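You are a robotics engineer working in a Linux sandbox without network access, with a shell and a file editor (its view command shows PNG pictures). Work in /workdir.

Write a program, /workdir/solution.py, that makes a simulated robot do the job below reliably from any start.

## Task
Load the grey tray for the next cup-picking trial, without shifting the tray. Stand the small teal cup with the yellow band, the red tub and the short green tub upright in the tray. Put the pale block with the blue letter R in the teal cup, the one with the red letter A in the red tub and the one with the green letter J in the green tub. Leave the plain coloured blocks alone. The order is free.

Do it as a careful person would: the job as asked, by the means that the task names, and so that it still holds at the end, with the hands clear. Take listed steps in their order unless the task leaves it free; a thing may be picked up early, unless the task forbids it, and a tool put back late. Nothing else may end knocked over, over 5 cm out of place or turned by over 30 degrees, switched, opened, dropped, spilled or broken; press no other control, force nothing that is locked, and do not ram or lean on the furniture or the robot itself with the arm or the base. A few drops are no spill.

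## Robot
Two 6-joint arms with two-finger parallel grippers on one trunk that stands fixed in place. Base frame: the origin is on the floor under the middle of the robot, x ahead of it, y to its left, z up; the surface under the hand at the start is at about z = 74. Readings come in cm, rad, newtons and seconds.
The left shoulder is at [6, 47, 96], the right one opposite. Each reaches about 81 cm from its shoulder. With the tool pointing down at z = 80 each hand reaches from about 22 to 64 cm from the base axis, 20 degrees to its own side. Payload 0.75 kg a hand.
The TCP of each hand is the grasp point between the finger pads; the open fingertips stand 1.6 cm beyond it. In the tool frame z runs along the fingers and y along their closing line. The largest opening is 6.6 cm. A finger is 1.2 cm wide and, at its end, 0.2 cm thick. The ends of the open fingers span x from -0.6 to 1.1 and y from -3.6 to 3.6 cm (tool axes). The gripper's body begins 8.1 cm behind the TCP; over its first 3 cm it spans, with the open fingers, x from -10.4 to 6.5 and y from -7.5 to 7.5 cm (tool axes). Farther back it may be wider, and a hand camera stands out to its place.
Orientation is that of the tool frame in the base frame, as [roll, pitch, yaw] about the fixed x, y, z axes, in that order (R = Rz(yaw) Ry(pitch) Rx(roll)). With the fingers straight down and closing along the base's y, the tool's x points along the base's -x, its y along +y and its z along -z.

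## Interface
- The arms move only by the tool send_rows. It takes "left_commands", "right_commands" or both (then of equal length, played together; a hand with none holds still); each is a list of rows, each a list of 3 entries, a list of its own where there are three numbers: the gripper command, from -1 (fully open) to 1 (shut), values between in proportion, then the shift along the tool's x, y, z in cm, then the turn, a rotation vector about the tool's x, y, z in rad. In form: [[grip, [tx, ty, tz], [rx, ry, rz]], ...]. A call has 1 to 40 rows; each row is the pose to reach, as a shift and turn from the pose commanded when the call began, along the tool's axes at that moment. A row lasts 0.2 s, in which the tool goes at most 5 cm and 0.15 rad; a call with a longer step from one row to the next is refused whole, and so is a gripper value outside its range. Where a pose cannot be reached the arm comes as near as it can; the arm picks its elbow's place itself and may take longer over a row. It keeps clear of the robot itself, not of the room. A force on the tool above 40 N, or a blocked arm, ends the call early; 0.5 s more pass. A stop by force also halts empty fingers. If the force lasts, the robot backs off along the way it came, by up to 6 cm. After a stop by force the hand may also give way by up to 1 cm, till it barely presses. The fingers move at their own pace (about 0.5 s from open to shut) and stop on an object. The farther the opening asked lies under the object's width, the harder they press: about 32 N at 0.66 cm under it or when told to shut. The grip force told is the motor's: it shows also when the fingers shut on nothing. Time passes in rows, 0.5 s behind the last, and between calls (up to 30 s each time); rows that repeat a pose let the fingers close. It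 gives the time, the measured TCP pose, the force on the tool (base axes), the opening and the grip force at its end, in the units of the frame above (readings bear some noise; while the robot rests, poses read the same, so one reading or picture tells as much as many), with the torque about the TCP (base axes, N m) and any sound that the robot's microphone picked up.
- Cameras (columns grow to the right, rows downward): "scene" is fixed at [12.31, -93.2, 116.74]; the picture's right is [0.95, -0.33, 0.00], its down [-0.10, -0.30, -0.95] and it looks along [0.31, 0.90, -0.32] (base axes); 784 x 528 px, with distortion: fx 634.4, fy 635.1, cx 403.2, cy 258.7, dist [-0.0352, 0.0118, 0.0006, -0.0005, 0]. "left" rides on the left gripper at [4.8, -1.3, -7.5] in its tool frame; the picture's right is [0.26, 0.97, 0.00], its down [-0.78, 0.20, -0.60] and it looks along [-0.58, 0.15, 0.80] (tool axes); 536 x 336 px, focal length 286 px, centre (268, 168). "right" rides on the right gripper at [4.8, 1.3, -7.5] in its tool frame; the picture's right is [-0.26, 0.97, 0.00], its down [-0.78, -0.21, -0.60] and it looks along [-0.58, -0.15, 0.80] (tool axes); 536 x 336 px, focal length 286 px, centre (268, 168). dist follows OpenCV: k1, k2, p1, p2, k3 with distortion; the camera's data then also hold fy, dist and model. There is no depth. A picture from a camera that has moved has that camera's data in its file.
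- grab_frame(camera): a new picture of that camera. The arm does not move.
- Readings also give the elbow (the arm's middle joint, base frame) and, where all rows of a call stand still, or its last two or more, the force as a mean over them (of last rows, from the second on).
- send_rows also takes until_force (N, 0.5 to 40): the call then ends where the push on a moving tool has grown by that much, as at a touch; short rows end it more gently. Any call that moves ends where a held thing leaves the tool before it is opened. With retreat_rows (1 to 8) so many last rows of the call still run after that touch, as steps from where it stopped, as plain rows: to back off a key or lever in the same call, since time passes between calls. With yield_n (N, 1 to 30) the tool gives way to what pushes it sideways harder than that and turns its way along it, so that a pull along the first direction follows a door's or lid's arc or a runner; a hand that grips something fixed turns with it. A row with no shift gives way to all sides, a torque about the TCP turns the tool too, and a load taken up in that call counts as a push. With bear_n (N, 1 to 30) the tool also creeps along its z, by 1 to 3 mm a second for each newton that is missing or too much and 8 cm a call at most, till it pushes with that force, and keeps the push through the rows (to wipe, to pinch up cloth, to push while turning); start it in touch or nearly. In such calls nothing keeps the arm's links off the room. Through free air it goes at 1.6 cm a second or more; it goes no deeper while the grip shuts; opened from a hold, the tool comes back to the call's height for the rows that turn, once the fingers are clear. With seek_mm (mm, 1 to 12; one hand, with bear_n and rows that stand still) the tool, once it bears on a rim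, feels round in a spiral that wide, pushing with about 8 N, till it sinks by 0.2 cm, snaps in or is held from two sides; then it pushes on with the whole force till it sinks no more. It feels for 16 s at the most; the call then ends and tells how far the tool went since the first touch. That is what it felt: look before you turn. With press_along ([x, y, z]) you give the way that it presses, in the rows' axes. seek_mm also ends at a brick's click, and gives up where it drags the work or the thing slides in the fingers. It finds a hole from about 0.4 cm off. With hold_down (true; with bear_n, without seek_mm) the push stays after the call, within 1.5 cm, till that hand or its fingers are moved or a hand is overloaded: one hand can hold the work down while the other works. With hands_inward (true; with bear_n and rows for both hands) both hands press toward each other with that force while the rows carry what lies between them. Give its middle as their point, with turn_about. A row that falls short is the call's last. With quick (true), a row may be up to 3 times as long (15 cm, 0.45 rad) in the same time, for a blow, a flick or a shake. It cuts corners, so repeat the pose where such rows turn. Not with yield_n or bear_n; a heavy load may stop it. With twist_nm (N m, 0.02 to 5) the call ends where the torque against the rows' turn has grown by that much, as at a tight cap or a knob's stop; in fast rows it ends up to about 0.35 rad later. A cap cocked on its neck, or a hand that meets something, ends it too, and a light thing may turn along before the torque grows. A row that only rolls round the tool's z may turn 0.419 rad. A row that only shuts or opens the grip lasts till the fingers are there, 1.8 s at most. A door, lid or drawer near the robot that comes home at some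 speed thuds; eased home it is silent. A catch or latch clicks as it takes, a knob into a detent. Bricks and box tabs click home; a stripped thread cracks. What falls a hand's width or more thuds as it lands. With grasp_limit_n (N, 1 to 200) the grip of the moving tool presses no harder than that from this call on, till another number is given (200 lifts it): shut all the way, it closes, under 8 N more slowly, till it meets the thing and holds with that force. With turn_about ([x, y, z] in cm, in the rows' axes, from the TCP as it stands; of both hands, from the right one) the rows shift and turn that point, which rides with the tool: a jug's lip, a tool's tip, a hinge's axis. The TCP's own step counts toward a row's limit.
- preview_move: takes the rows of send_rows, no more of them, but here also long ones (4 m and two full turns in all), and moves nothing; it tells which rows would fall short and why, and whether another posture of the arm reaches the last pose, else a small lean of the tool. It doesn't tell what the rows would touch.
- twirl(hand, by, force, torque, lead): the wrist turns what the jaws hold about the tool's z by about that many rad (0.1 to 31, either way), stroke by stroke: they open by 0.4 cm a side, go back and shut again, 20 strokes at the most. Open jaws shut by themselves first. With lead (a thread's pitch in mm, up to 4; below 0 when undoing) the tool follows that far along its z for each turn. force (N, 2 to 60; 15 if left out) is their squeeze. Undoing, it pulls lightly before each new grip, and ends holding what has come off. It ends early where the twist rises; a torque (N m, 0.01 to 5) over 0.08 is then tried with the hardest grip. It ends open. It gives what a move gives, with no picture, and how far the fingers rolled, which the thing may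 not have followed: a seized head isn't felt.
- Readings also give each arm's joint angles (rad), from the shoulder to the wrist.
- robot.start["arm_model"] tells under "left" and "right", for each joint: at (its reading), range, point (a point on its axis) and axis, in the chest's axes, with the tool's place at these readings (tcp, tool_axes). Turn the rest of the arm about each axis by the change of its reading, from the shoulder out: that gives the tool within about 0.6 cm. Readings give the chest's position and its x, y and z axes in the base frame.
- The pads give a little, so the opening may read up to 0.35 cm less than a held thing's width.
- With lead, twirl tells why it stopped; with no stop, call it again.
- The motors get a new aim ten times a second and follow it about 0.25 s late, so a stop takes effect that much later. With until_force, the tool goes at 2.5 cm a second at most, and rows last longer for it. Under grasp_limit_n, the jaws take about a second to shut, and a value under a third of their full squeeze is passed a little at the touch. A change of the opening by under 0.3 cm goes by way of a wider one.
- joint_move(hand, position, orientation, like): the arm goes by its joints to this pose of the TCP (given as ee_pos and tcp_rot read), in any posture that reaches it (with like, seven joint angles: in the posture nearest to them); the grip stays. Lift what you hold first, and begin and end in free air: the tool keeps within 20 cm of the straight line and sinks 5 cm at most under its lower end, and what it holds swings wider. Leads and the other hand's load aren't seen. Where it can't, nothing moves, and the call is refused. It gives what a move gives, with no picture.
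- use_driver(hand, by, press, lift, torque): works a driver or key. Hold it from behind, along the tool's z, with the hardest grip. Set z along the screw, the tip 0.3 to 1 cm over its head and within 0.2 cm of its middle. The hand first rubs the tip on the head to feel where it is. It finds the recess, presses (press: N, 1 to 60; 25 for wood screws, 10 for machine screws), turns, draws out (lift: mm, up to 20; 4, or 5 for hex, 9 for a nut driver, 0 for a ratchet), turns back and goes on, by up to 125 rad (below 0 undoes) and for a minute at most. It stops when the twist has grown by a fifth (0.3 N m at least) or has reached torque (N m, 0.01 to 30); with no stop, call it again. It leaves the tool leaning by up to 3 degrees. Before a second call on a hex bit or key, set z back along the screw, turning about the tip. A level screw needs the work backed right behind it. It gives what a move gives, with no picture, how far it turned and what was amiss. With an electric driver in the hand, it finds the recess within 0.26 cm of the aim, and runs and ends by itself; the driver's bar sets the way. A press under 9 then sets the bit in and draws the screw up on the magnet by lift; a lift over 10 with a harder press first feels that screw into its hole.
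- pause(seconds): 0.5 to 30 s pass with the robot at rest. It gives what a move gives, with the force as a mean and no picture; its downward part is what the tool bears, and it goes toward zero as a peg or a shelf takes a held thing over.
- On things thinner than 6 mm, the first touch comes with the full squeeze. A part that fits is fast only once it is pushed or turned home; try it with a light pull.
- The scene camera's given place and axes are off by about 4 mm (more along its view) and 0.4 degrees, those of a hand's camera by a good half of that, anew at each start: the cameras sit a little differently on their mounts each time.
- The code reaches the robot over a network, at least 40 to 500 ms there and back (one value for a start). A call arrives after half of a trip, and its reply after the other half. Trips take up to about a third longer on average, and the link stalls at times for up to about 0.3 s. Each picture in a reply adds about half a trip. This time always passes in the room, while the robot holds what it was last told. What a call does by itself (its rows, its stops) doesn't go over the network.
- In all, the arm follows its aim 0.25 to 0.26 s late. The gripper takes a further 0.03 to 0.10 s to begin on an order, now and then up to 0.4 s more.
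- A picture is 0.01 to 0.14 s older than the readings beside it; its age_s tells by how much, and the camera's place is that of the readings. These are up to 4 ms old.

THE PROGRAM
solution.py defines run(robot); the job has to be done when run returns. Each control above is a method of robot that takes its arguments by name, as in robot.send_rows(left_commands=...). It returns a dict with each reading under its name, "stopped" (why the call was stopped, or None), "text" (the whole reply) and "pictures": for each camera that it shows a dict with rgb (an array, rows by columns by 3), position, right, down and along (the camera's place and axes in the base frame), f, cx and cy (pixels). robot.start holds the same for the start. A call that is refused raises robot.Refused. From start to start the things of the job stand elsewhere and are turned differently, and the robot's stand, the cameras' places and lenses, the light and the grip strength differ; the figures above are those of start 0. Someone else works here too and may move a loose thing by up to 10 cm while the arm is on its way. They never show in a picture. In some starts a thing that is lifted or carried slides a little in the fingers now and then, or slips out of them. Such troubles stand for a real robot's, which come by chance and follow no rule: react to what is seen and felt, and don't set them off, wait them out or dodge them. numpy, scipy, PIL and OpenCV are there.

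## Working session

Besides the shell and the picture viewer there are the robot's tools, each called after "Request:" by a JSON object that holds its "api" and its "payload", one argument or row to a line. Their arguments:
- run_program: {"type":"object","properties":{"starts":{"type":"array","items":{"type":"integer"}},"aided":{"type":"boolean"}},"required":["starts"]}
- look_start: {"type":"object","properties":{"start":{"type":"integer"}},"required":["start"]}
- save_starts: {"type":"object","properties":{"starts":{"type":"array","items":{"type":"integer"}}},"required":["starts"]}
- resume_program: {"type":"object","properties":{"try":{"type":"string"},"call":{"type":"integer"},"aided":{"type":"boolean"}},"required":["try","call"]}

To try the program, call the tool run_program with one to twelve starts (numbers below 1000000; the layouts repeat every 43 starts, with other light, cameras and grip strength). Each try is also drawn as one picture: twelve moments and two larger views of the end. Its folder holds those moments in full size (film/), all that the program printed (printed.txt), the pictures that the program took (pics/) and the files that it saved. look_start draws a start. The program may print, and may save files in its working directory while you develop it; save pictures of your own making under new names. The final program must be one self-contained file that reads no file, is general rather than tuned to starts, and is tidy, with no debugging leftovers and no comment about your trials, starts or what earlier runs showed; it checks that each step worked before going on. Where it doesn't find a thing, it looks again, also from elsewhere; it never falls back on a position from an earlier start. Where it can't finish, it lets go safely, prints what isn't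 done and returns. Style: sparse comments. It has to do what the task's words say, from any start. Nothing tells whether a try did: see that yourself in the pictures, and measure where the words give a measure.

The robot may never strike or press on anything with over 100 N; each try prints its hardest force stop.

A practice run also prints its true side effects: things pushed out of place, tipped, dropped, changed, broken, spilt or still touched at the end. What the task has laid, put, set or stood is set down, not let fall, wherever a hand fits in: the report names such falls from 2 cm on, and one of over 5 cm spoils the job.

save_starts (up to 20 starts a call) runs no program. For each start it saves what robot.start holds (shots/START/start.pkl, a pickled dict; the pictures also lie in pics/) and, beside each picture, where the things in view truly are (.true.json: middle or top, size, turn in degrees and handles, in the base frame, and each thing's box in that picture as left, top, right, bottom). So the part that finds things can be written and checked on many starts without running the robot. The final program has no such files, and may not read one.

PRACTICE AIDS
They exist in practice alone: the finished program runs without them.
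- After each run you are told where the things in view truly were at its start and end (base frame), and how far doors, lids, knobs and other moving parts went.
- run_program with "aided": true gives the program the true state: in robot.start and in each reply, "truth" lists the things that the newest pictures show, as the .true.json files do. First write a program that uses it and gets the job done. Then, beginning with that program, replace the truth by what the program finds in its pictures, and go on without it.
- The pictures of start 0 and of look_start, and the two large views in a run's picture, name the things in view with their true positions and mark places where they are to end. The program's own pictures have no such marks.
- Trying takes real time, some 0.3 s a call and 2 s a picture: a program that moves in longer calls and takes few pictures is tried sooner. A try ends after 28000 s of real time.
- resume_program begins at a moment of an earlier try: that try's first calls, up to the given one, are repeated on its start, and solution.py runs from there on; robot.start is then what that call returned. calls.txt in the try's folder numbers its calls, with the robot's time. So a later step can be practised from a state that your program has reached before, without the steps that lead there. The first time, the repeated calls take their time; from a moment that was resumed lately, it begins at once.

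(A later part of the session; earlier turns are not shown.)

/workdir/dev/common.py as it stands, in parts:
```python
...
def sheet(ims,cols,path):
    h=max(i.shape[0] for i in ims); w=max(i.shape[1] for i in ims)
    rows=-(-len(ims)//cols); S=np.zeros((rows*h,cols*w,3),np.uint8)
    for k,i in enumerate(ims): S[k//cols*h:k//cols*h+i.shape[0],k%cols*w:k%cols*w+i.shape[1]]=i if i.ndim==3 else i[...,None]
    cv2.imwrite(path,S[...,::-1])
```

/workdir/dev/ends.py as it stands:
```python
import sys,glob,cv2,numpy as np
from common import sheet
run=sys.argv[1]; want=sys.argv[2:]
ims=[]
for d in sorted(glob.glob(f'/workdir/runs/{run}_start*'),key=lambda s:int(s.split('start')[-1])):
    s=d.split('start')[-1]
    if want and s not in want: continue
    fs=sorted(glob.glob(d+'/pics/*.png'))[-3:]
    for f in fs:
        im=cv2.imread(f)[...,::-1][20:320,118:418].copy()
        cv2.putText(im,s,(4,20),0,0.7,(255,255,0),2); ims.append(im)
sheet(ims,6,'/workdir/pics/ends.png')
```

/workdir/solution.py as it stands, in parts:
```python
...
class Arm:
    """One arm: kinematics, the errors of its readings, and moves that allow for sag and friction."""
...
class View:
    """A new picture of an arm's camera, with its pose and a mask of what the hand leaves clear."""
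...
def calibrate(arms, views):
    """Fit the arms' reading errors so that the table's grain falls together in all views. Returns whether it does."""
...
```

View /workdir/pics/ends.png

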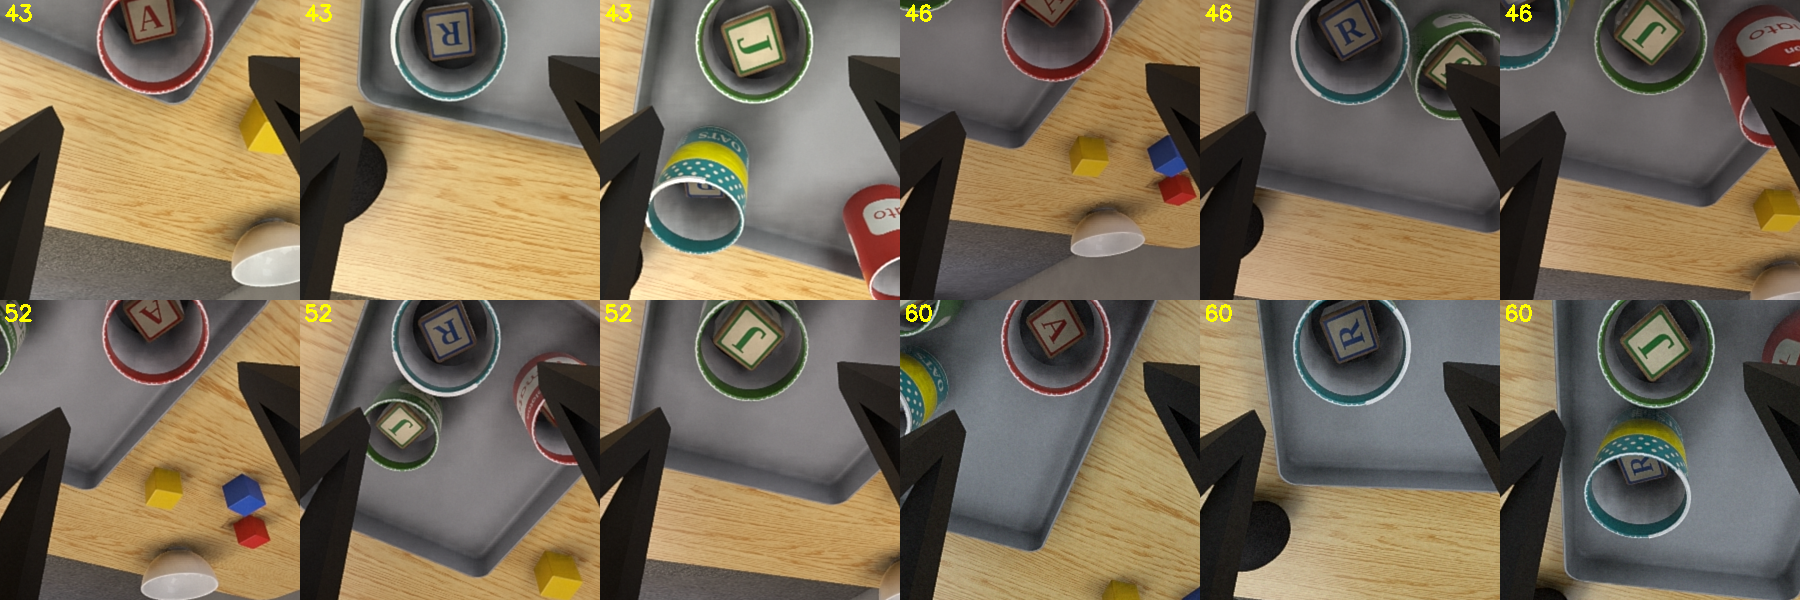

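Request:
{"api": "run_program", "payload": {
  "starts": [20,21,22,23,24,25,26,27,28,29,30,31]
}}

```text
start 20: the program ran to its end; ended at 256 s after 153 calls; force stops 0; side effects: none; picture: runs/024_start20/film.png
truly, at the start (base frame, cm): green bean tub middle [33.9, -39.5, 76.8], turned -104.0 degrees; grey tray top [57.0, -11.0, 74.3], turned -90.0 degrees; letter block middle [26.1, 0.4, 75.7], turned 74.0 degrees; small cup middle [61.2, -34.5, 78.0], turned -85.0 degrees; letter block middle [36.8, -22.3, 75.7], turned 4.0 degrees; red tomato tub middle [54.8, 15.5, 78.0], turned 4.0 degrees; letter block middle [43.9, 20.7, 75.7], turned -148.0 degrees; grey tray middle [57.0, -11.0, 75.7], turned -90.0 degrees; yellow wooden block middle [68.0, 14.0, 76.0], turned -76.0 degrees; blue wooden block middle [63.0, 25.0, 76.0], turned -93.0 degrees
truly, at the end (base frame, cm): green bean tub middle [50.9, -10.8, 77.2], turned -107.0 degrees; grey tray top [57.0, -11.0, 74.3], turned -90.0 degrees; letter block middle [51.2, -11.1, 76.6], turned 17.0 degrees; small cup middle [51.4, -19.6, 78.4], turned -103.0 degrees; red tomato tub middle [51.6, -2.2, 78.4], turned -52.0 degrees; letter block middle [51.6, -2.3, 76.6], turned 176.0 degrees
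truly, parts that move: microphone mute button slides from 0 (shut) to 2 (open) mm: -0 at the start, -0 to -0 on the way, -0 at the end
Done: the three cups stand in the tray, each with its block.

start 21: the program ran to its end; ended at 386 s after 188 calls; force stops 0; side effects: none; picture: runs/024_start21/film.png
truly, at the start (base frame, cm): green bean tub middle [24.1, -39.4, 76.8], turned -43.0 degrees; grey tray top [54.9, -10.2, 74.3], turned -174.0 degrees; letter block middle [27.4, -9.9, 75.7], turned 162.0 degrees; small cup middle [44.9, -37.7, 78.0], turned 171.0 degrees; letter block middle [23.7, -21.9, 75.7], turned -126.0 degrees; red tomato tub middle [46.4, 20.1, 78.0], turned 11.0 degrees; letter block middle [21.5, -4.0, 75.7], turned 144.0 degrees; grey tray middle [54.9, -10.2, 75.7], turned -174.0 degrees
truly, at the end (base frame, cm): green bean tub middle [45.7, -5.6, 77.2], turned -117.0 degrees; grey tray top [54.9, -10.2, 74.3], turned -174.0 degrees; letter block middle [45.6, -5.7, 76.6], turned 35.0 degrees; small cup middle [47.0, -16.8, 78.4], turned -172.0 degrees; red tomato tub middle [55.8, -15.3, 78.4], turned -43.0 degrees; letter block middle [55.8, -15.1, 76.6], turned -180.0 degrees; yellow corn tub middle [53.0, 42.0, 76.8], turned -60.0 degrees; green wooden block middle [52.0, 30.0, 76.0], turned -59.0 degrees
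truly, parts that move: microphone mute button slides from 0 (shut) to 2 (open) mm: -0 at the start, -0 to -0 on the way, -0 at the end
Done: the three cups stand in the tray, each with its block.

start 22: the program ran to its end; ended at 312 s after 172 calls; force stops 0; side effects: none; picture: runs/024_start22/film.png
truly, at the start (base frame, cm): green bean tub middle [23.9, -34.8, 76.8], turned -85.0 degrees; grey tray top [52.2, -6.0, 74.3], turned -3.0 degrees; letter block middle [23.0, -11.6, 75.7], turned 153.0 degrees; small cup middle [53.0, -34.3, 78.0], turned 147.0 degrees; letter block middle [31.8, -20.8, 75.7], turned -27.0 degrees; red tomato tub middle [49.6, 18.1, 78.0], turned -34.0 degrees; letter block middle [30.1, 8.3, 75.7], turned -133.0 degrees; grey tray middle [52.2, -6.0, 75.7], turned -3.0 degrees; blue wooden block middle [58.0, 25.0, 76.0], turned -93.0 degrees
truly, at the end (base frame, cm): green bean tub middle [51.9, -11.7, 77.2], turned -117.0 degrees; grey tray top [52.2, -6.0, 74.3], turned -3.0 degrees; letter block middle [51.9, -11.6, 76.6], turned 92.0 degrees; small cup middle [43.5, -11.0, 78.4], turned -178.0 degrees; letter block middle [43.6, -10.9, 76.6], turned -39.0 degrees; red tomato tub middle [43.8, 0.1, 78.4], turned -33.0 degrees; letter block middle [43.9, 0.2, 76.6], turned -126.0 degrees; yellow corn tub middle [53.0, 47.0, 76.8], turned -60.0 degrees; green wooden block middle [52.0, 35.0, 76.0], turned -59.0 degrees; sponge middle [52.0, 68.0, 75.6]; blue wooden block middle [58.0, 25.0, 76.0], turned -93.0 degrees
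truly, parts that move: microphone mute button slides from 0 (shut) to 2 (open) mm: -0 at the start, -0 to -0 on the way, -0 at the end
Trying again: the block J is not where it was
Done: the three cups stand in the tray, each with its block.

start 23: the program ran to its end; ended at 320 s after 164 calls; force stops 0; side effects: none; picture: runs/024_start23/film.png
truly, at the start (base frame, cm): green bean tub middle [38.7, -44.9, 76.8], turned 69.0 degrees; grey tray top [51.8, -17.8, 74.3], turned -91.0 degrees; letter block middle [24.7, -9.5, 75.7], turned 81.0 degrees; small cup middle [54.8, -50.9, 78.0], turned 0.0 degrees; letter block middle [36.2, -28.0, 75.7], turned 170.0 degrees; red tomato tub middle [55.3, 10.6, 78.0], turned -3.0 degrees; letter block middle [34.5, -4.1, 75.7], turned -128.0 degrees; grey tray middle [51.8, -17.8, 75.7], turned -91.0 degrees; yellow wooden block middle [63.0, 9.0, 76.0], turned -76.0 degrees; blue wooden block middle [58.0, 20.0, 76.0], turned -93.0 degrees
truly, at the end (base frame, cm): green bean tub middle [57.0, -26.4, 77.2], turned 83.0 degrees; grey tray top [51.8, -17.8, 74.3], turned -91.0 degrees; letter block middle [57.0, -26.0, 76.6], turned -77.0 degrees; small cup middle [46.2, -26.1, 78.4], turned 37.0 degrees; letter block middle [45.9, -26.1, 76.6], turned 37.0 degrees; red tomato tub middle [46.5, -9.0, 78.4], turned -62.0 degrees; letter block middle [46.4, -9.1, 76.6], turned 176.0 degrees; yellow corn tub middle [53.0, 42.0, 76.8], turned -60.0 degrees; green wooden block middle [52.0, 30.0, 76.0], turned -59.0 degrees; sponge middle [52.0, 63.0, 75.6]
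truly, parts that move: microphone mute button slides from 0 (shut) to 2 (open) mm: -0 at the start, -0 to -0 on the way, -0 at the end
Done: the three cups stand in the tray, each with its block.

start 24: the program ran to its end; ended at 278 s after 158 calls; force stops 0; side effects: none; picture: runs/024_start24/film.png
truly, at the start (base frame, cm): green bean tub middle [29.6, -25.6, 76.8], turned -80.0 degrees; grey tray top [55.7, -13.0, 74.3], turned 90.0 degrees; letter block middle [37.7, -11.2, 75.7], turned -117.0 degrees; small cup middle [43.1, -39.7, 78.0], turned 153.0 degrees; letter block middle [39.6, -17.5, 75.7], turned 23.0 degrees; red tomato tub middle [43.0, 17.1, 78.0], turned 157.0 degrees; letter block middle [30.2, 8.8, 75.7], turned -69.0 degrees; grey tray middle [55.7, -13.0, 75.7], turned 90.0 degrees
truly, at the end (base frame, cm): green bean tub middle [50.4, -13.2, 77.2], turned -59.0 degrees; grey tray top [55.7, -13.0, 74.3], turned 90.0 degrees; letter block middle [50.7, -13.0, 76.6], turned -108.0 degrees; small cup middle [50.0, -21.5, 78.4], turned 170.0 degrees; red tomato tub middle [49.9, -4.4, 78.4], turned -163.0 degrees; letter block middle [49.9, -4.0, 76.6], turned 4.0 degrees; yellow corn tub middle [58.0, 47.0, 76.8], turned -60.0 degrees; green wooden block middle [57.0, 35.0, 76.0], turned -59.0 degrees
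Done: the three cups stand in the tray, each with its block.

start 25: the program ran to its end; ended at 319 s after 160 calls; force stops 0; side effects: none; picture: runs/024_start25/film.png
truly, at the start (base frame, cm): green bean tub middle [39.3, -41.6, 76.8], turned -79.0 degrees; grey tray top [59.4, -4.6, 74.3], turned 172.0 degrees; letter block middle [33.8, -4.4, 75.7], turned 3.0 degrees; small cup middle [52.4, -32.0, 78.0], turned 48.0 degrees; letter block middle [26.7, -15.4, 75.7], turned -84.0 degrees; red tomato tub middle [53.8, 23.1, 78.0], turned -91.0 degrees; letter block middle [29.4, 5.5, 75.7], turned 123.0 degrees; grey tray middle [59.4, -4.6, 75.7], turned 172.0 degrees; blue wooden block middle [63.0, 25.0, 76.0], turned -93.0 degrees; yellow wooden block middle [68.0, 14.0, 76.0], turned -76.0 degrees; green wooden block middle [57.0, 35.0, 76.0], turned -59.0 degrees
truly, at the end (base frame, cm): green bean tub middle [58.4, -9.8, 77.2], turned -96.0 degrees; grey tray top [59.4, -4.6, 74.3], turned 172.0 degrees; letter block middle [58.4, -9.8, 76.6], turned -83.0 degrees; small cup middle [50.4, -8.4, 78.4], turned 64.0 degrees; red tomato tub middle [51.4, 1.7, 78.4], turned -92.0 degrees; letter block middle [51.5, 1.7, 76.6], turned 180.0 degrees; yellow corn tub middle [58.0, 47.0, 76.8], turned -60.0 degrees; green wooden block middle [57.0, 35.0, 76.0], turned -59.0 degrees
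truly, parts that move: microphone mute button slides from 0 (shut) to 2 (open) mm: -0 at the start, -0 to -0 on the way, -0 at the end
Trying again: the block R is not where it was
Done: the three cups stand in the tray, each with its block.

start 26: the program ran to its end; ended at 426 s after 248 calls; force stops 0; side effects: none; picture: runs/024_start26/film.png
truly, at the start (base frame, cm): green bean tub middle [31.7, -25.3, 76.8], turned 3.0 degrees; grey tray top [62.0, -6.0, 74.3], turned -90.0 degrees; letter block middle [40.5, 4.5, 75.7], turned 175.0 degrees; small cup middle [47.7, -40.0, 78.0], turned 95.0 degrees; letter block middle [38.8, -10.2, 75.7], turned -64.0 degrees; red tomato tub middle [56.1, 26.8, 78.0], turned 80.0 degrees; letter block middle [32.8, 4.9, 75.7], turned -99.0 degrees; grey tray middle [62.0, -6.0, 75.7], turned -90.0 degrees
truly, at the end (base frame, cm): green bean tub middle [56.8, -6.2, 77.2], turned 59.0 degrees; grey tray top [62.2, -6.0, 74.3], turned -90.0 degrees; letter block middle [56.3, -6.1, 76.6], turned 146.0 degrees; small cup middle [56.7, -14.5, 78.4], turned 131.0 degrees; red tomato tub middle [56.0, 2.7, 78.4], turned 19.0 degrees; letter block middle [55.9, 2.8, 76.6], turned -171.0 degrees; green wooden block middle [62.0, 40.0, 76.0], turned -59.0 degrees; yellow pole clamp middle [25.9, -60.0, 61.8], slid to -0.0 (shut -54.7, open 51.4)
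truly, parts that move: microphone mute button slides from 0 (shut) to 2 (open) mm: -0 at the start, -0 to -0 on the way, -0 at the end; yellow pole clamp slides from -547 (shut) to 514 (open) mm: -0 at the start, -0 to -0 on the way, -0 at the end
Trying again: the block A is not where it was
Trying again: the green tub is not where it was
Trying again: the green tub is not where it was
Trying again: the green tub is not where it was
Done: the three cups stand in the tray, each with its block.

start 27: the program ran to its end; ended at 359 s after 180 calls; force stops 0; side effects: none; picture: runs/024_start27/film.png
truly, at the start (base frame, cm): green bean tub middle [43.6, -44.3, 76.8], turned -137.0 degrees; grey tray top [57.0, -21.0, 74.3], turned -90.0 degrees; letter block middle [32.9, -6.6, 75.7], turned 29.0 degrees; small cup middle [62.5, -47.8, 78.0], turned 82.0 degrees; letter block middle [33.7, -35.5, 75.7], turned -95.0 degrees; red tomato tub middle [45.0, 13.5, 78.0], turned -17.0 degrees; letter block middle [26.5, 2.6, 75.7], turned -149.0 degrees; yellow corn tub middle [58.0, 37.0, 76.8], turned -60.0 degrees; sponge middle [57.0, 58.0, 75.6]; grey tray middle [57.0, -21.0, 75.7], turned -90.0 degrees; green wooden block middle [57.0, 25.0, 76.0], turned -59.0 degrees
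truly, at the end (base frame, cm): green bean tub middle [62.2, -29.6, 77.2], turned -85.0 degrees; grey tray top [57.0, -21.0, 74.3], turned -90.0 degrees; letter block middle [62.1, -29.7, 76.6], turned 53.0 degrees; small cup middle [51.4, -29.4, 78.4], turned 138.0 degrees; red tomato tub middle [51.2, -20.9, 78.4], turned -71.0 degrees; letter block middle [50.9, -21.1, 76.6], turned -180.0 degrees; yellow corn tub middle [58.0, 37.0, 76.8], turned -60.0 degrees; sponge middle [57.0, 58.0, 75.6]
truly, parts that move: microphone mute button slides from 0 (shut) to 2 (open) mm: -0 at the start, -0 to -0 on the way, -0 at the end
Done: the three cups stand in the tray, each with its block.

start 28: the program ran to its end; ended at 266 s after 157 calls; force stops 0; side effects: none; picture: runs/024_start28/film.png
truly, at the start (base frame, cm): green bean tub middle [23.9, -32.9, 76.8], turned -71.0 degrees; grey tray top [51.1, -5.7, 74.3], turned -173.0 degrees; letter block middle [29.6, -7.2, 75.7], turned -138.0 degrees; small cup middle [39.0, -26.3, 78.0], turned -108.0 degrees; letter block middle [26.3, -20.0, 75.7], turned -12.0 degrees; red tomato tub middle [36.1, 23.4, 78.0], turned -104.0 degrees; letter block middle [32.8, 14.7, 75.7], turned -147.0 degrees; grey tray middle [51.1, -5.7, 75.7], turned -173.0 degrees; yellow wooden block middle [58.0, 14.0, 76.0], turned -76.0 degrees; blue wooden block middle [53.0, 25.0, 76.0], turned -93.0 degrees; green wooden block middle [47.0, 35.0, 76.0], turned -59.0 degrees
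truly, at the end (base frame, cm): green bean tub middle [52.0, -10.8, 77.2], turned -109.0 degrees; grey tray top [51.2, -5.8, 74.3], turned -173.0 degrees; letter block middle [52.4, -10.5, 76.6], turned -166.0 degrees; small cup middle [43.7, -12.2, 78.4], turned -91.0 degrees; red tomato tub middle [42.2, -1.7, 78.4], turned -101.0 degrees; letter block middle [42.4, -1.4, 76.6], turned 145.0 degrees; green wooden block middle [47.0, 35.0, 76.0], turned -59.0 degrees; blue wooden block middle [53.0, 25.0, 76.0], turned -93.0 degrees
truly, parts that move: microphone mute button slides from 0 (shut) to 2 (open) mm: -0 at the start, -0 to -0 on the way, -0 at the end
Done: the three cups stand in the tray, each with its block.

start 29: the program ran to its end; ended at 343 s after 167 calls; force stops 0; side effects: none; picture: runs/024_start29/film.png
truly, at the start (base frame, cm): green bean tub middle [26.8, -34.0, 76.8], turned 58.0 degrees; grey tray top [52.2, -10.2, 74.3], turned 177.0 degrees; letter block middle [23.4, -3.3, 75.7], turned -117.0 degrees; small cup middle [48.3, -54.6, 78.0], turned 37.0 degrees; letter block middle [33.1, -24.0, 75.7], turned 117.0 degrees; red tomato tub middle [44.5, 19.9, 78.0], turned -121.0 degrees; letter block middle [27.9, 5.2, 75.7], turned -75.0 degrees; grey tray middle [52.2, -10.2, 75.7], turned 177.0 degrees; yellow wooden block middle [63.0, 9.0, 76.0], turned -76.0 degrees; blue wooden block middle [58.0, 20.0, 76.0], turned -93.0 degrees; green wooden block middle [52.0, 30.0, 76.0], turned -59.0 degrees
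truly, at the end (base frame, cm): green bean tub middle [52.0, -15.8, 77.2], turned 57.0 degrees; grey tray top [52.2, -10.2, 74.3], turned 177.0 degrees; letter block middle [51.8, -15.8, 76.6], turned 126.0 degrees; small cup middle [43.5, -15.5, 78.4], turned 90.0 degrees; letter block middle [43.6, -15.5, 76.6], turned 126.0 degrees; red tomato tub middle [43.6, -4.5, 78.4], turned -121.0 degrees; letter block middle [43.5, -4.2, 76.6], turned -35.0 degrees; green wooden block middle [52.0, 30.0, 76.0], turned -59.0 degrees
truly, parts that move: microphone mute button slides from 0 (shut) to 2 (open) mm: -0 at the start, -0 to -0 on the way, -0 at the end
Done: the three cups stand in the tray, each with its block.

start 30: the program ran to its end; ended at 257 s after 151 calls; force stops 0; side effects: none; picture: runs/024_start30/film.png
truly, at the start (base frame, cm): green bean tub middle [26.5, -37.5, 76.8], turned 4.0 degrees; grey tray top [47.0, -11.0, 74.3], turned -90.0 degrees; letter block middle [31.0, -5.5, 75.7], turned -102.0 degrees; small cup middle [49.8, -41.7, 78.0], turned 64.0 degrees; letter block middle [26.7, -22.4, 75.7], turned 117.0 degrees; red tomato tub middle [33.1, 21.8, 78.0], turned -137.0 degrees; letter block middle [27.4, 5.2, 75.7], turned 56.0 degrees; grey tray middle [47.0, -11.0, 75.7], turned -90.0 degrees; yellow wooden block middle [58.0, 14.0, 76.0], turned -76.0 degrees; foam windscreen middle [67.0, -26.7, 77.7], turned -26.0 degrees; blue wooden block middle [53.0, 25.0, 76.0], turned -93.0 degrees
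truly, at the end (base frame, cm): green bean tub middle [53.0, -19.5, 77.2], turned 24.0 degrees; grey tray top [47.0, -11.0, 74.3], turned -90.0 degrees; letter block middle [52.9, -19.5, 76.6], turned -50.0 degrees; small cup middle [41.8, -19.7, 78.4], turned 105.0 degrees; letter block middle [42.2, -19.6, 76.6], turned 127.0 degrees; red tomato tub middle [41.4, -2.8, 78.4], turned -120.0 degrees; letter block middle [41.6, -2.7, 76.6], turned 73.0 degrees; yellow corn tub middle [48.0, 47.0, 76.8], turned -60.0 degrees; green wooden block middle [47.0, 35.0, 76.0], turned -59.0 degrees; blue wooden block middle [53.0, 25.0, 76.0], turned -93.0 degrees; red wooden block middle [60.0, 35.0, 76.0], turned -90.0 degrees
truly, parts that move: microphone mute button slides from 0 (shut) to 2 (open) mm: -0 at the start, -0 to -0 on the way, -0 at the end
Done: the three cups stand in the tray, each with its block.

start 31: the program ran to its end; ended at 295 s after 155 calls; force stops 0; side effects: none; picture: runs/024_start31/film.png
truly, at the start (base frame, cm): green bean tub middle [30.5, -28.9, 76.8], turned -11.0 degrees; grey tray top [52.0, -16.0, 74.3], turned -90.0 degrees; letter block middle [22.8, -3.9, 75.7], turned 82.0 degrees; small cup middle [56.0, -50.5, 78.0], turned 69.0 degrees; letter block middle [27.1, -16.0, 75.7], turned 2.0 degrees; red tomato tub middle [34.9, 12.4, 78.0], turned 84.0 degrees; letter block middle [25.3, 1.6, 75.7], turned 42.0 degrees; grey tray middle [52.0, -16.0, 75.7], turned -90.0 degrees; yellow wooden block middle [63.0, 9.0, 76.0], turned -76.0 degrees; blue wooden block middle [58.0, 20.0, 76.0], turned -93.0 degrees; foam windscreen middle [72.0, -31.7, 77.7], turned -26.0 degrees
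truly, at the end (base frame, cm): green bean tub middle [46.5, -25.0, 77.2], turned 8.0 degrees; grey tray top [52.0, -16.0, 74.3], turned -90.0 degrees; letter block middle [46.6, -25.2, 76.6], turned -34.0 degrees; small cup middle [46.3, -16.1, 78.4], turned 105.0 degrees; red tomato tub middle [57.5, -16.3, 78.4], turned 64.0 degrees; letter block middle [57.5, -16.2, 76.6], turned 105.0 degrees; green wooden block middle [52.0, 30.0, 76.0], turned -59.0 degrees
truly, parts that move: microphone mute button slides from 0 (shut) to 2 (open) mm: -0 at the start, -0 to -0 on the way, -0 at the end
Done: the three cups stand in the tray, each with its block.
```

```bash
cd /workdir/dev; sed -i 's/\[20:320,118:418\]/[0:220,150:390]/; s/sheet(ims,6/sheet(ims,6/' ends.py; python ends.py 024; cmp /workdir/solution.py /workdir/runs/024_start26/solution.py && echo same; cat ../runs/024_start26/printed.txt; head -5 ../runs/024_start26/calls.txt; ls ../runs/024_start26/pics | grep png | tr '\n' ' '
```

```text
same
Trying again: the block A is not where it was
Trying again: the green tub is not where it was
Trying again: the green tub is not where it was
Trying again: the green tub is not where it was
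Done: the three cups stand in the tray, each with its block.
1 2.6 s send_rows
2 4.6 s send_rows
3 4.7 s grab_frame
4 6.9 s send_rows
5 7.0 s grab_frame
000_left.png 000_right.png 000_scene.png 003_left.png 006_left.png 008_left.png 011_left.png 013_left.png 016_left.png 018_left.png 022_right.png 024_right.png 027_right.png 029_right.png 032_right.png 034_right.png 037_right.png 041_left.png 044_left.png 046_left.png 049_left.png 051_left.png 059_left.png 066_left.png 072_left.png 074_left.png 077_left.png 079_left.png 088_left.png 096_left.png 100_right.png 102_right.png 111_right.png 116_right.png 122_right.png 124_right.png 126_right.png 128_right.png 134_right.png 141_right.png 143_right.png 146_right.png 155_right.png 159_right.png 162_right.png 169_right.png 171_right.png 174_right.png 176_right.png 183_right.png 188_right.png 191_right.png 198_right.png 200_right.png 202_right.png 204_right.png 211_right.png 215_right.png 219_right.png 226_right.png 228_right.png 231_right.png 233_right.png 242_right.png 248_right.png 253_right.png 255_right.png 257_right.png 260_right.png 265_right.png 272_right.png 275_right.png 278_left.png 281_right.png 283_right.png 
```

View /workdir/pics/ends.png

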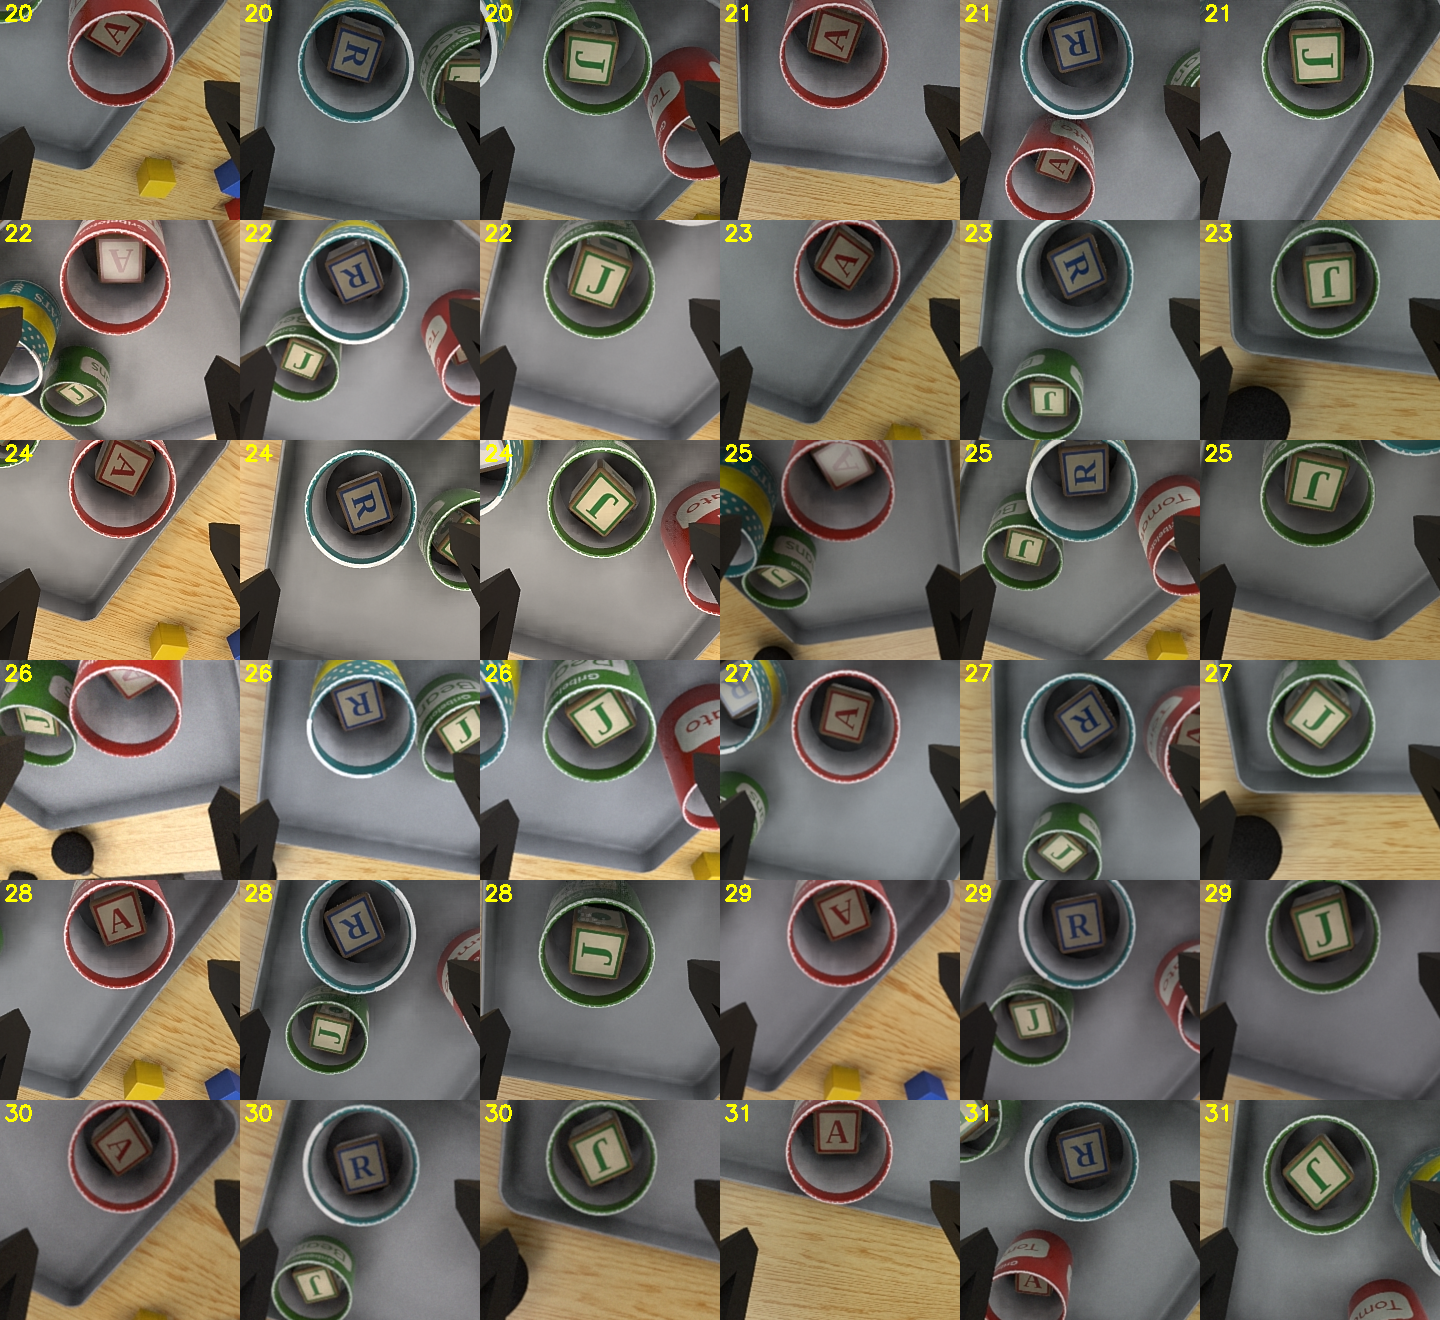

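View /workdir/runs/024_start26/film.png

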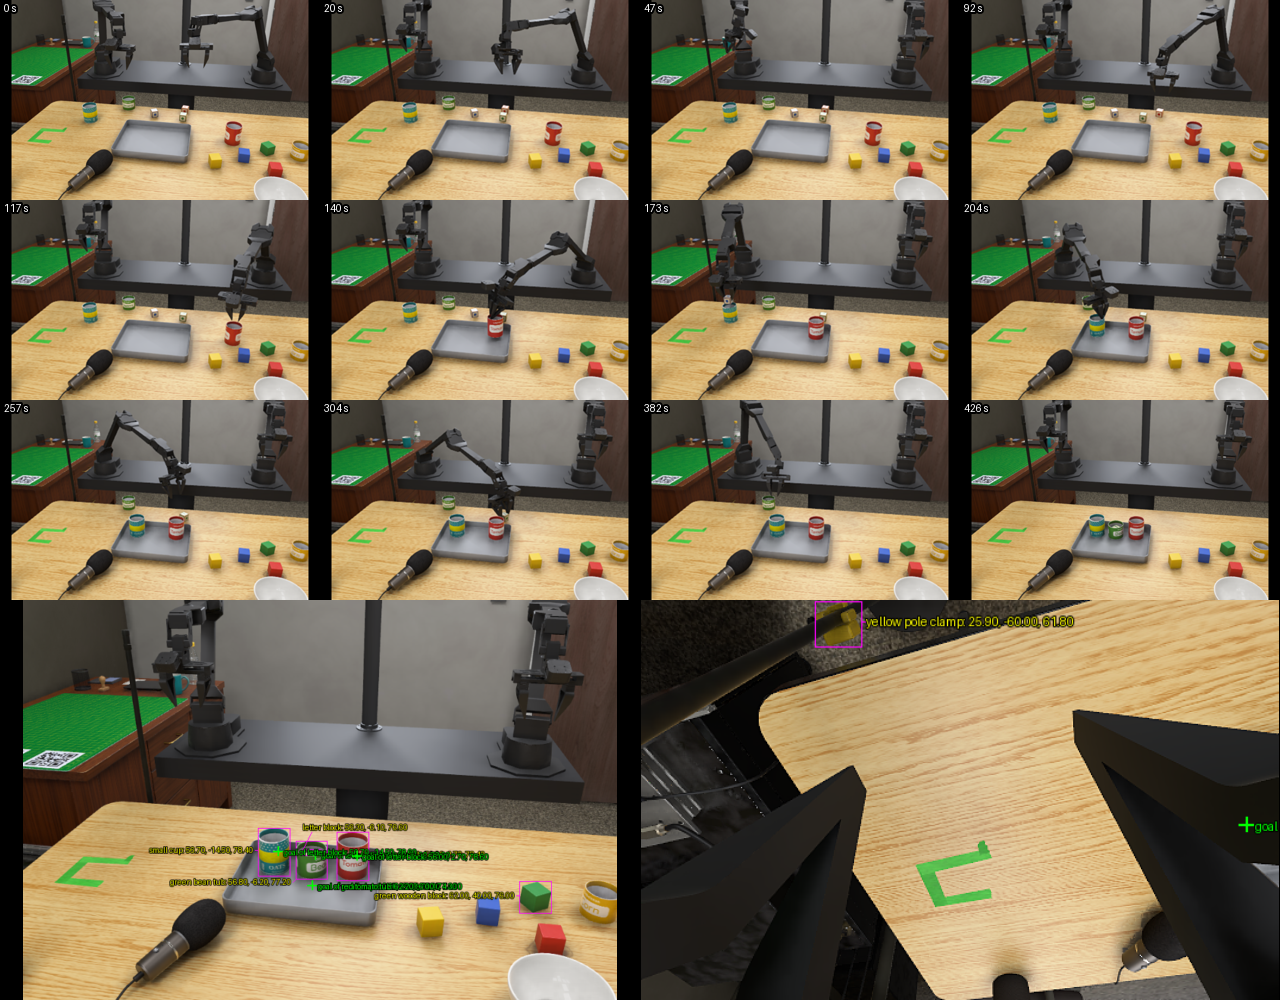

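```bash
cd /workdir/dev; python - <<'EOF'
import cv2
from common import sheet
ims=[]
for k in (141,143,146,155,159,162,169,171,174,176,183,188,219,242,248):
    im=cv2.imread(f'/workdir/runs/024_start26/pics/{k:03d}_right.png')[...,::-1].copy()
    cv2.putText(im,str(k),(4,20),0,0.7,(255,0,255),2); ims.append(im)
sheet(ims,3,'/workdir/pics/v.png')
EOF
cat dbg.py; cat tr.sh
```

```text
# ---- development logging ----
import pickle as _pk, time as _tm
_LOG=[]; _CALLS=[]; _run=run
def run(robot):
    np.set_printoptions(precision=2,suppress=True,linewidth=200)
    out=open('trace.txt','w'); last={}
    g=globals(); import builtins
    def P(*a): builtins.print(*a,file=out); out.flush()
    def pr(*a):
        if not str(a[0]).startswith(('plan','  ')): builtins.print(*a)
        P('>>',*a)
    g['print']=pr
    sr,gf=robot.send_rows,robot.grab_frame
    state={'t':0}
    def tr(r):
        s=[]
        for t in r.get('truth') or []:
            if 'centre' not in t: continue
            c=np.array(t['centre']); L=last.setdefault(t['name'],[])
            if not any(np.linalg.norm(c-o[0])<0.15 and abs(t.get('tilt',0)-o[1])<2 for o in L):
                if L: s.append(f"{t['name'][:9]} {t['centre']} y{t.get('yaw')} t{t.get('tilt')}")
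                if t['name']!='letter block': L.clear()
                L.append((c,t.get('tilt',0)))
        return ' | '.join(s)
    def send(**k):
        r=sr(**k); h=[x for x in k if x.endswith('_commands')][0][:-9]; state['t']=r['time']; _CALLS.append((h,{x:y for x,y in r.items() if x!='pictures'}))
        P(f"{r['time']:6.1f} {h[0]} n{len(k[h+'_commands']):2d} {np.array(r[h+'_ee_pos'])} gap {r[h+'_finger_gap']} F{np.array(r[h+'_contact_force'])}",r['stopped'] or '',tr(r))
        return r
    def grab(camera):
        r=gf(camera=camera); state['truth']=r.get('truth'); P('       picture',len(_LOG),tr(r)); return r
    class R:
        start=robot.start; Refused=robot.Refused
        send_rows=staticmethod(send); grab_frame=staticmethod(grab)
    vi=View.__init__
    def init(self,arm,picture=None):
        vi(self,arm,picture); _LOG.append(('survey' if not arm.errors.any() else 'look',arm.name,arm.gap,self.picture,state.get('truth'))); state[arm.name]=arm
    View.__init__=init
    st=Arm.settle
    def settle(self,pose,*a,**k):
        e0=(self.pose-pose)[:3]
        try: st(self,pose,*a,**k)
        finally: P('       settle',e0,'->',(self.pose-pose)[:3])
    Arm.settle=settle
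    ob=Table.observe
    def observe(self,view,wanted=None,held=None):
        b={t:t.place for t in self.things()}
        f=ob(self,view,wanted,held)
        for t in b:
            if t is not wanted and t.place is not b[t]: P('       saw by the way',t.name,b[t],t.place)
        if wanted is not None and wanted.place is not None: P('       saw' if f else '       MISSED',wanted.name,wanted.place,wanted.fit_upright([view],wanted.place[None]),wanted.shows_block(view) if isinstance(wanted,Cup) else '')
        return f
    Table.observe=observe
    try: _run(R)
    finally:
        P('cpu',_tm.process_time())
        _pk.dump(dict(log=_LOG,calls=_CALLS,err=[state[n].errors for n in ('left','right')],start=robot.start),open('log.pkl','wb'))
#!/bin/bash
# tr.sh run start : the short trace
grep -E '>>|MISSED|saw|force|blocked|left the' /workdir/runs/$1_start$2/trace.txt | cut -c1-170
```

View /workdir/pics/v.png

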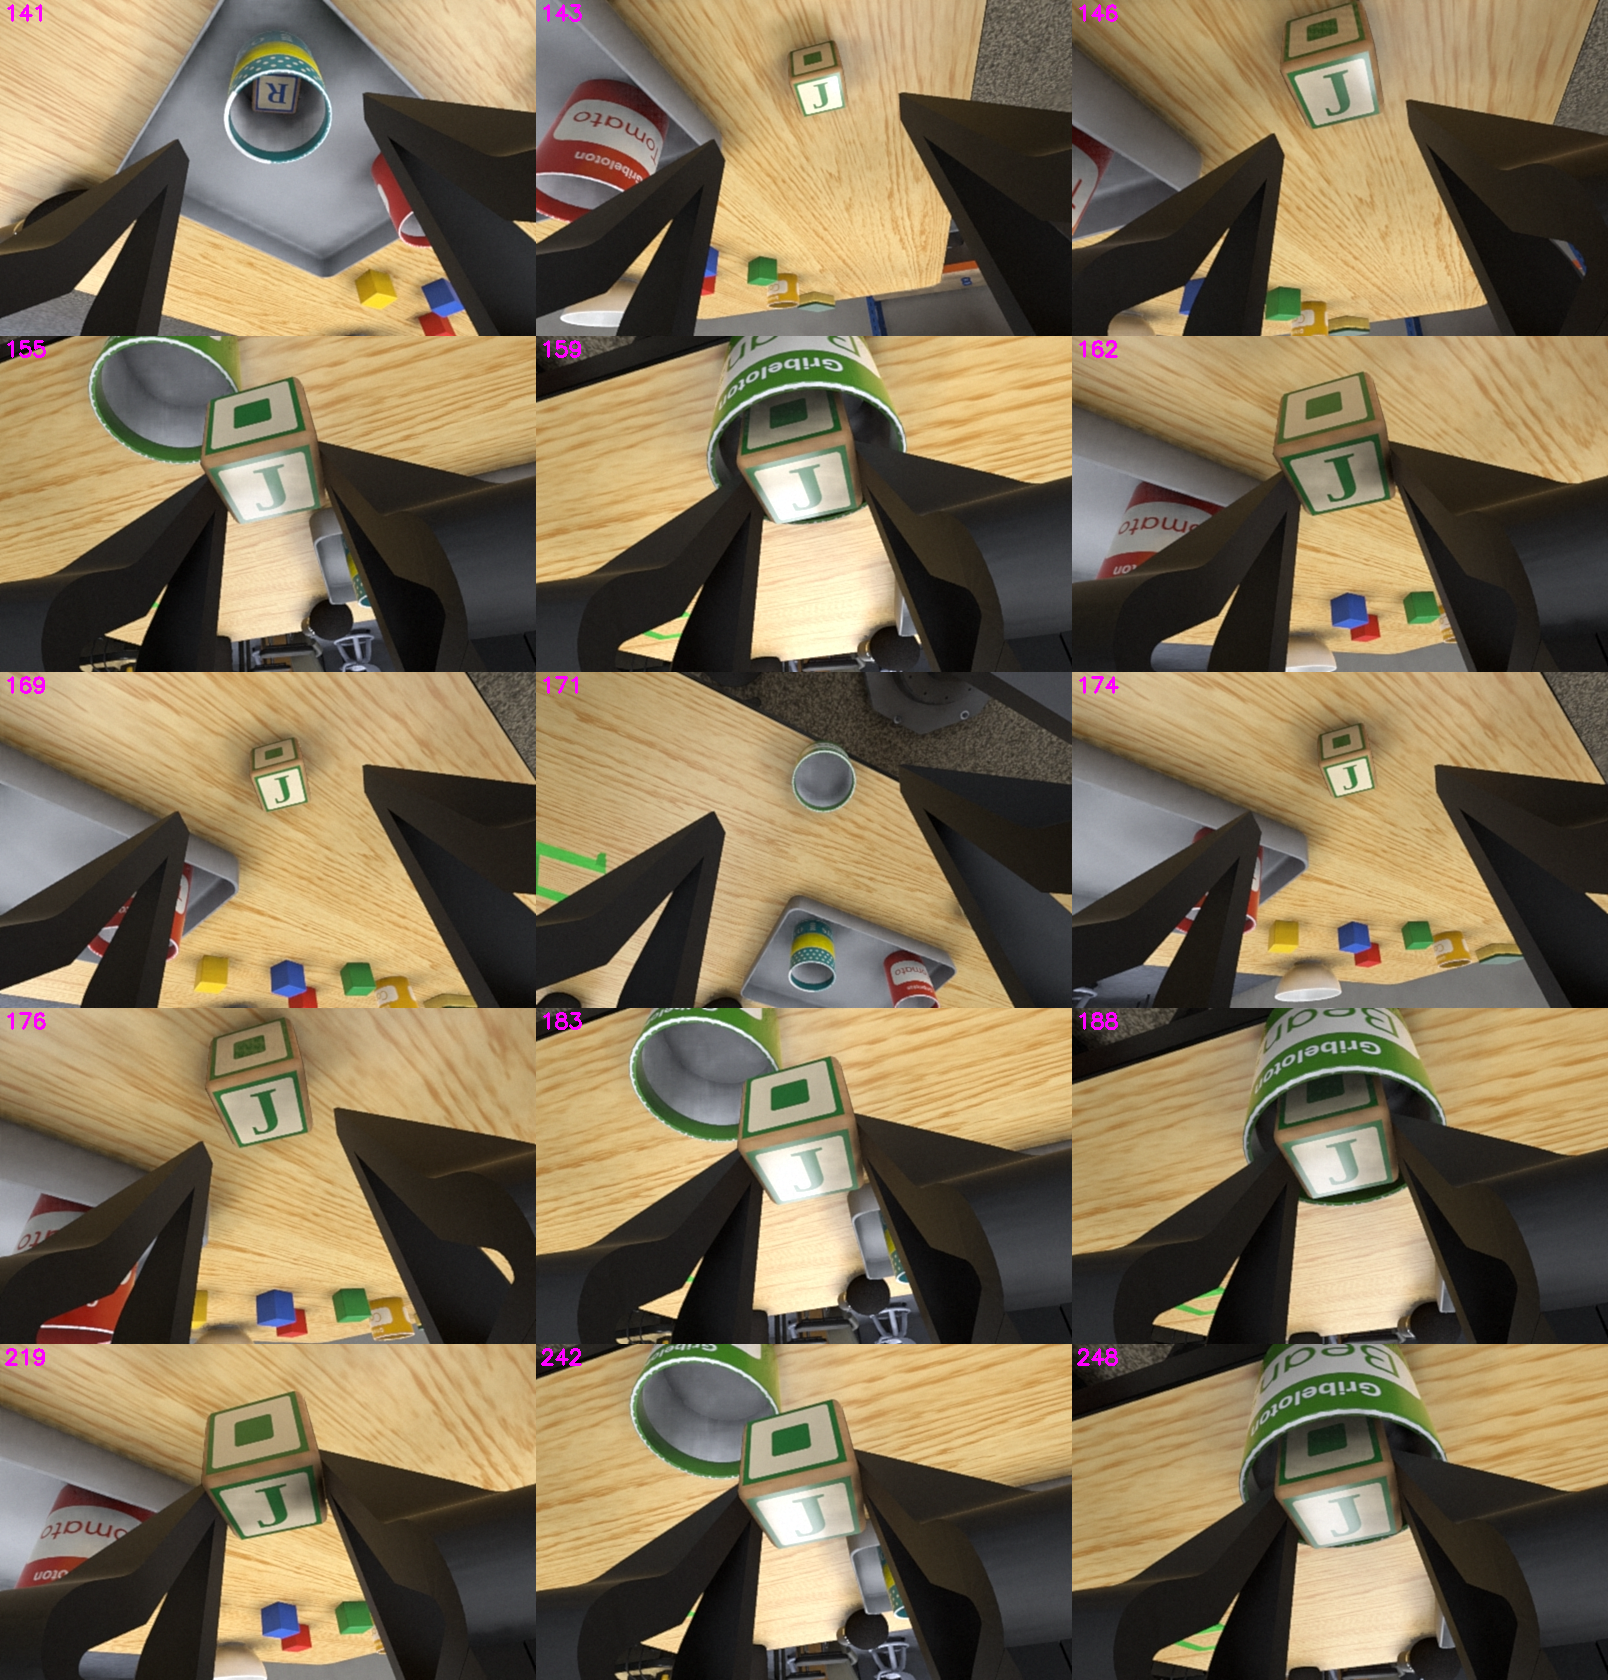

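Request:
{"api": "save_starts", "payload": {
  "starts": [20,21,22,23,24,25,26,27,28,29,30,31]
}}

```text
shots/20: start.pkl, pics/000_scene.true.json, pics/000_right.true.json, pics/000_left.true.json
shots/21: start.pkl, pics/000_scene.true.json, pics/000_right.true.json, pics/000_left.true.json
shots/22: start.pkl, pics/000_scene.true.json, pics/000_right.true.json, pics/000_left.true.json
shots/23: start.pkl, pics/000_scene.true.json, pics/000_right.true.json, pics/000_left.true.json
shots/24: start.pkl, pics/000_scene.true.json, pics/000_right.true.json, pics/000_left.true.json
shots/25: start.pkl, pics/000_scene.true.json, pics/000_right.true.json, pics/000_left.true.json
shots/26: start.pkl, pics/000_scene.true.json, pics/000_right.true.json, pics/000_left.true.json
shots/27: start.pkl, pics/000_scene.true.json, pics/000_right.true.json, pics/000_left.true.json
shots/28: start.pkl, pics/000_scene.true.json, pics/000_right.true.json, pics/000_left.true.json
shots/29: start.pkl, pics/000_scene.true.json, pics/000_right.true.json, pics/000_left.true.json
shots/30: start.pkl, pics/000_scene.true.json, pics/000_right.true.json, pics/000_left.true.json
shots/31: start.pkl, pics/000_scene.true.json, pics/000_right.true.json, pics/000_left.true.json
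```

```bash
cd /workdir; cat runs/024_start26/pics/159_right.json; echo; ls runs | tr '\n' ' '; ls runs/022_start*/log.pkl runs/016_start*/log.pkl | wc -l; cat dev/inhand.py | head -60
```

```text
{"position": [25.3, -24.7, 86.62], "right": [0.2605, 0.9644, 0.0458], "down": [0.5812, -0.1945, 0.7902], "along": [0.7709, -0.1793, -0.6111], "f": 285.8, "cx": 268.0, "cy": 168.0, "age_s": 0.023}
002_start0 003_start0 003_start12 003_start2 004_start0 005_start0 005_start12 005_start2 005_start48 006_start0 007_start0 007_start1 007_start10 007_start11 007_start2 007_start3 007_start4 007_start5 007_start6 007_start7 007_start8 007_start9 008_start0 008_start7 009_start0 009_start2 009_start5 010_start0 011_start0 011_start1 011_start2 011_start3 011_start4 011_start5 012_start10 012_start11 012_start12 012_start13 012_start6 012_start7 012_start8 012_start9 013_start11 013_start14 014_start11 014_start12 014_start15 014_start16 014_start17 014_start18 014_start19 014_start9 015_start16 015_start44 015_start45 015_start46 015_start47 015_start49 015_start50 015_start51 015_start53 015_start61 016_start43 016_start47 016_start48 016_start49 016_start52 016_start54 016_start55 016_start56 016_start57 016_start58 016_start59 016_start60 017_start86 017_start87 017_start88 017_start89 018_start90 018_start91 018_start92 018_start93 018_start94 018_start95 019_start102 019_start96 019_start97 019_start98 020_start16 021_start100 021_start102 021_start104 022_start101 022_start102 022_start103 022_start105 022_start129 022_start130 022_start131 022_start132 022_start133 022_start147 022_start62 022_start99 023_start43 023_start46 023_start52 023_start60 024_start20 024_start21 024_start22 024_start23 024_start24 024_start25 024_start26 024_start27 024_start28 024_start29 024_start30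 024_start31 24
import sys; sys.path.insert(0,'..')
import pickle,numpy as np
from solution import *
np.set_printoptions(precision=2,suppress=True,linewidth=220)
class Rb: pass
def series(run,s):
    d=pickle.load(open(f'../runs/{run}_start{s}/log.pkl','rb')); rb=Rb(); rb.start=d['start']
    arms={n:Arm(rb,n) for n in('left','right')}
    for n,e in zip(arms,d['err']): arms[n].errors=e
    out=[]; cur=None
    for h,r in d['calls']:
        a=arms[h]; a.read(r); p,R=a.tool(a.joints)
        kind='block' if 2.9<a.gap<3.45 and r[h+'_finger_force']>5 else 'cup' if 0.08<a.gap<1.3 else None
        if not kind: cur=None; continue
        c=[t for t in r.get('truth') or [] if 'centre' in t and (t['name']=='letter block' if kind=='block' else 'tub' in t['name'] or 'cup' in t['name'])]
        if not c: continue
        t=min(c,key=lambda t:np.linalg.norm(t['centre']-p))
        if cur is None: cur=[]; out.append((t['name'],cur))
        cur.append((r['time'],*((t['centre']-p)@R),t.get('tilt',0),a.gap,t['centre'][2]))
    return [(n,np.array(c)) for n,c in out]
if __name__=='__main__':
  for s in sys.argv[2:]:
    for n,c in series(sys.argv[1],s):
        dr=c[:,1:4]-c[min(0,len(c)-1),1:4]
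        print(s,n[:9],f't{c[0,0]:.0f}','dz',dr[:,2].round(1),'dx max',abs(dr[:,0]).max().round(1),'tilt',c[:,4].max())
```

```bash
cd /workdir/dev; cat > e40.py <<'EOF'
import sys; sys.path.insert(0,'..'); sys.dont_write_bytecode=True
import pickle,glob,json,os,numpy as np,cv2
from solution import *
from multiprocessing import Pool
np.set_printoptions(precision=2,suppress=True,linewidth=220)
class Rb: pass
def pic(f):
    p=json.load(open(f[:-3]+'json')); p['rgb']=cv2.imread(f)[...,::-1].copy(); return p
def load(run,s):
    """arms calibrated from the try's own survey, and all later pictures"""
    rb=Rb(); lp=f'../runs/{run}_start{s}/log.pkl'
    rb.start=pickle.load(open(lp,'rb'))['start'] if os.path.exists(lp) else pickle.load(open(f'../shots/{s}/start.pkl','rb'))
    arms={n:Arm(rb,n) for n in('left','right')}
    fs=sorted(glob.glob(f'../runs/{run}_start{s}/pics/*.png'))[3:]
    name=lambda f:f.split('_')[-1][:-4]
    cache=f'/tmp/cal_{run}_{s}.pkl'
    if os.path.exists(cache):
        for a,(e,b) in zip(arms.values(),pickle.load(open(cache,'rb'))): a.errors,a.balance=e,b
    else:
        calibrate(list(arms.values()),[View(arms[name(f)],pic(f)) for f in fs[:14]])
        pickle.dump([(a.errors,a.balance) for a in arms.values()],open(cache,'wb'))
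    return arms,[(f.split('/')[-1][:3],arms[name(f)],pic(f)) for f in fs]
def one(a):
    load(*a); return a
TRIES=[tuple(d.split('/')[-1].split('_start')) for r in ('024','022','016') for d in sorted(glob.glob(f'../runs/{r}_start*'))]
if __name__=='__main__':
    cv2.setNumThreads(1)
    with Pool(min(os.cpu_count(),6)) as P: print(len(P.map(one,TRIES)))
EOF
nproc; time OMP_NUM_THREADS=1 python e40.py
```

```text
2
36
real	4m39.224s
user	8m11.427s
sys	0m9.372s
```

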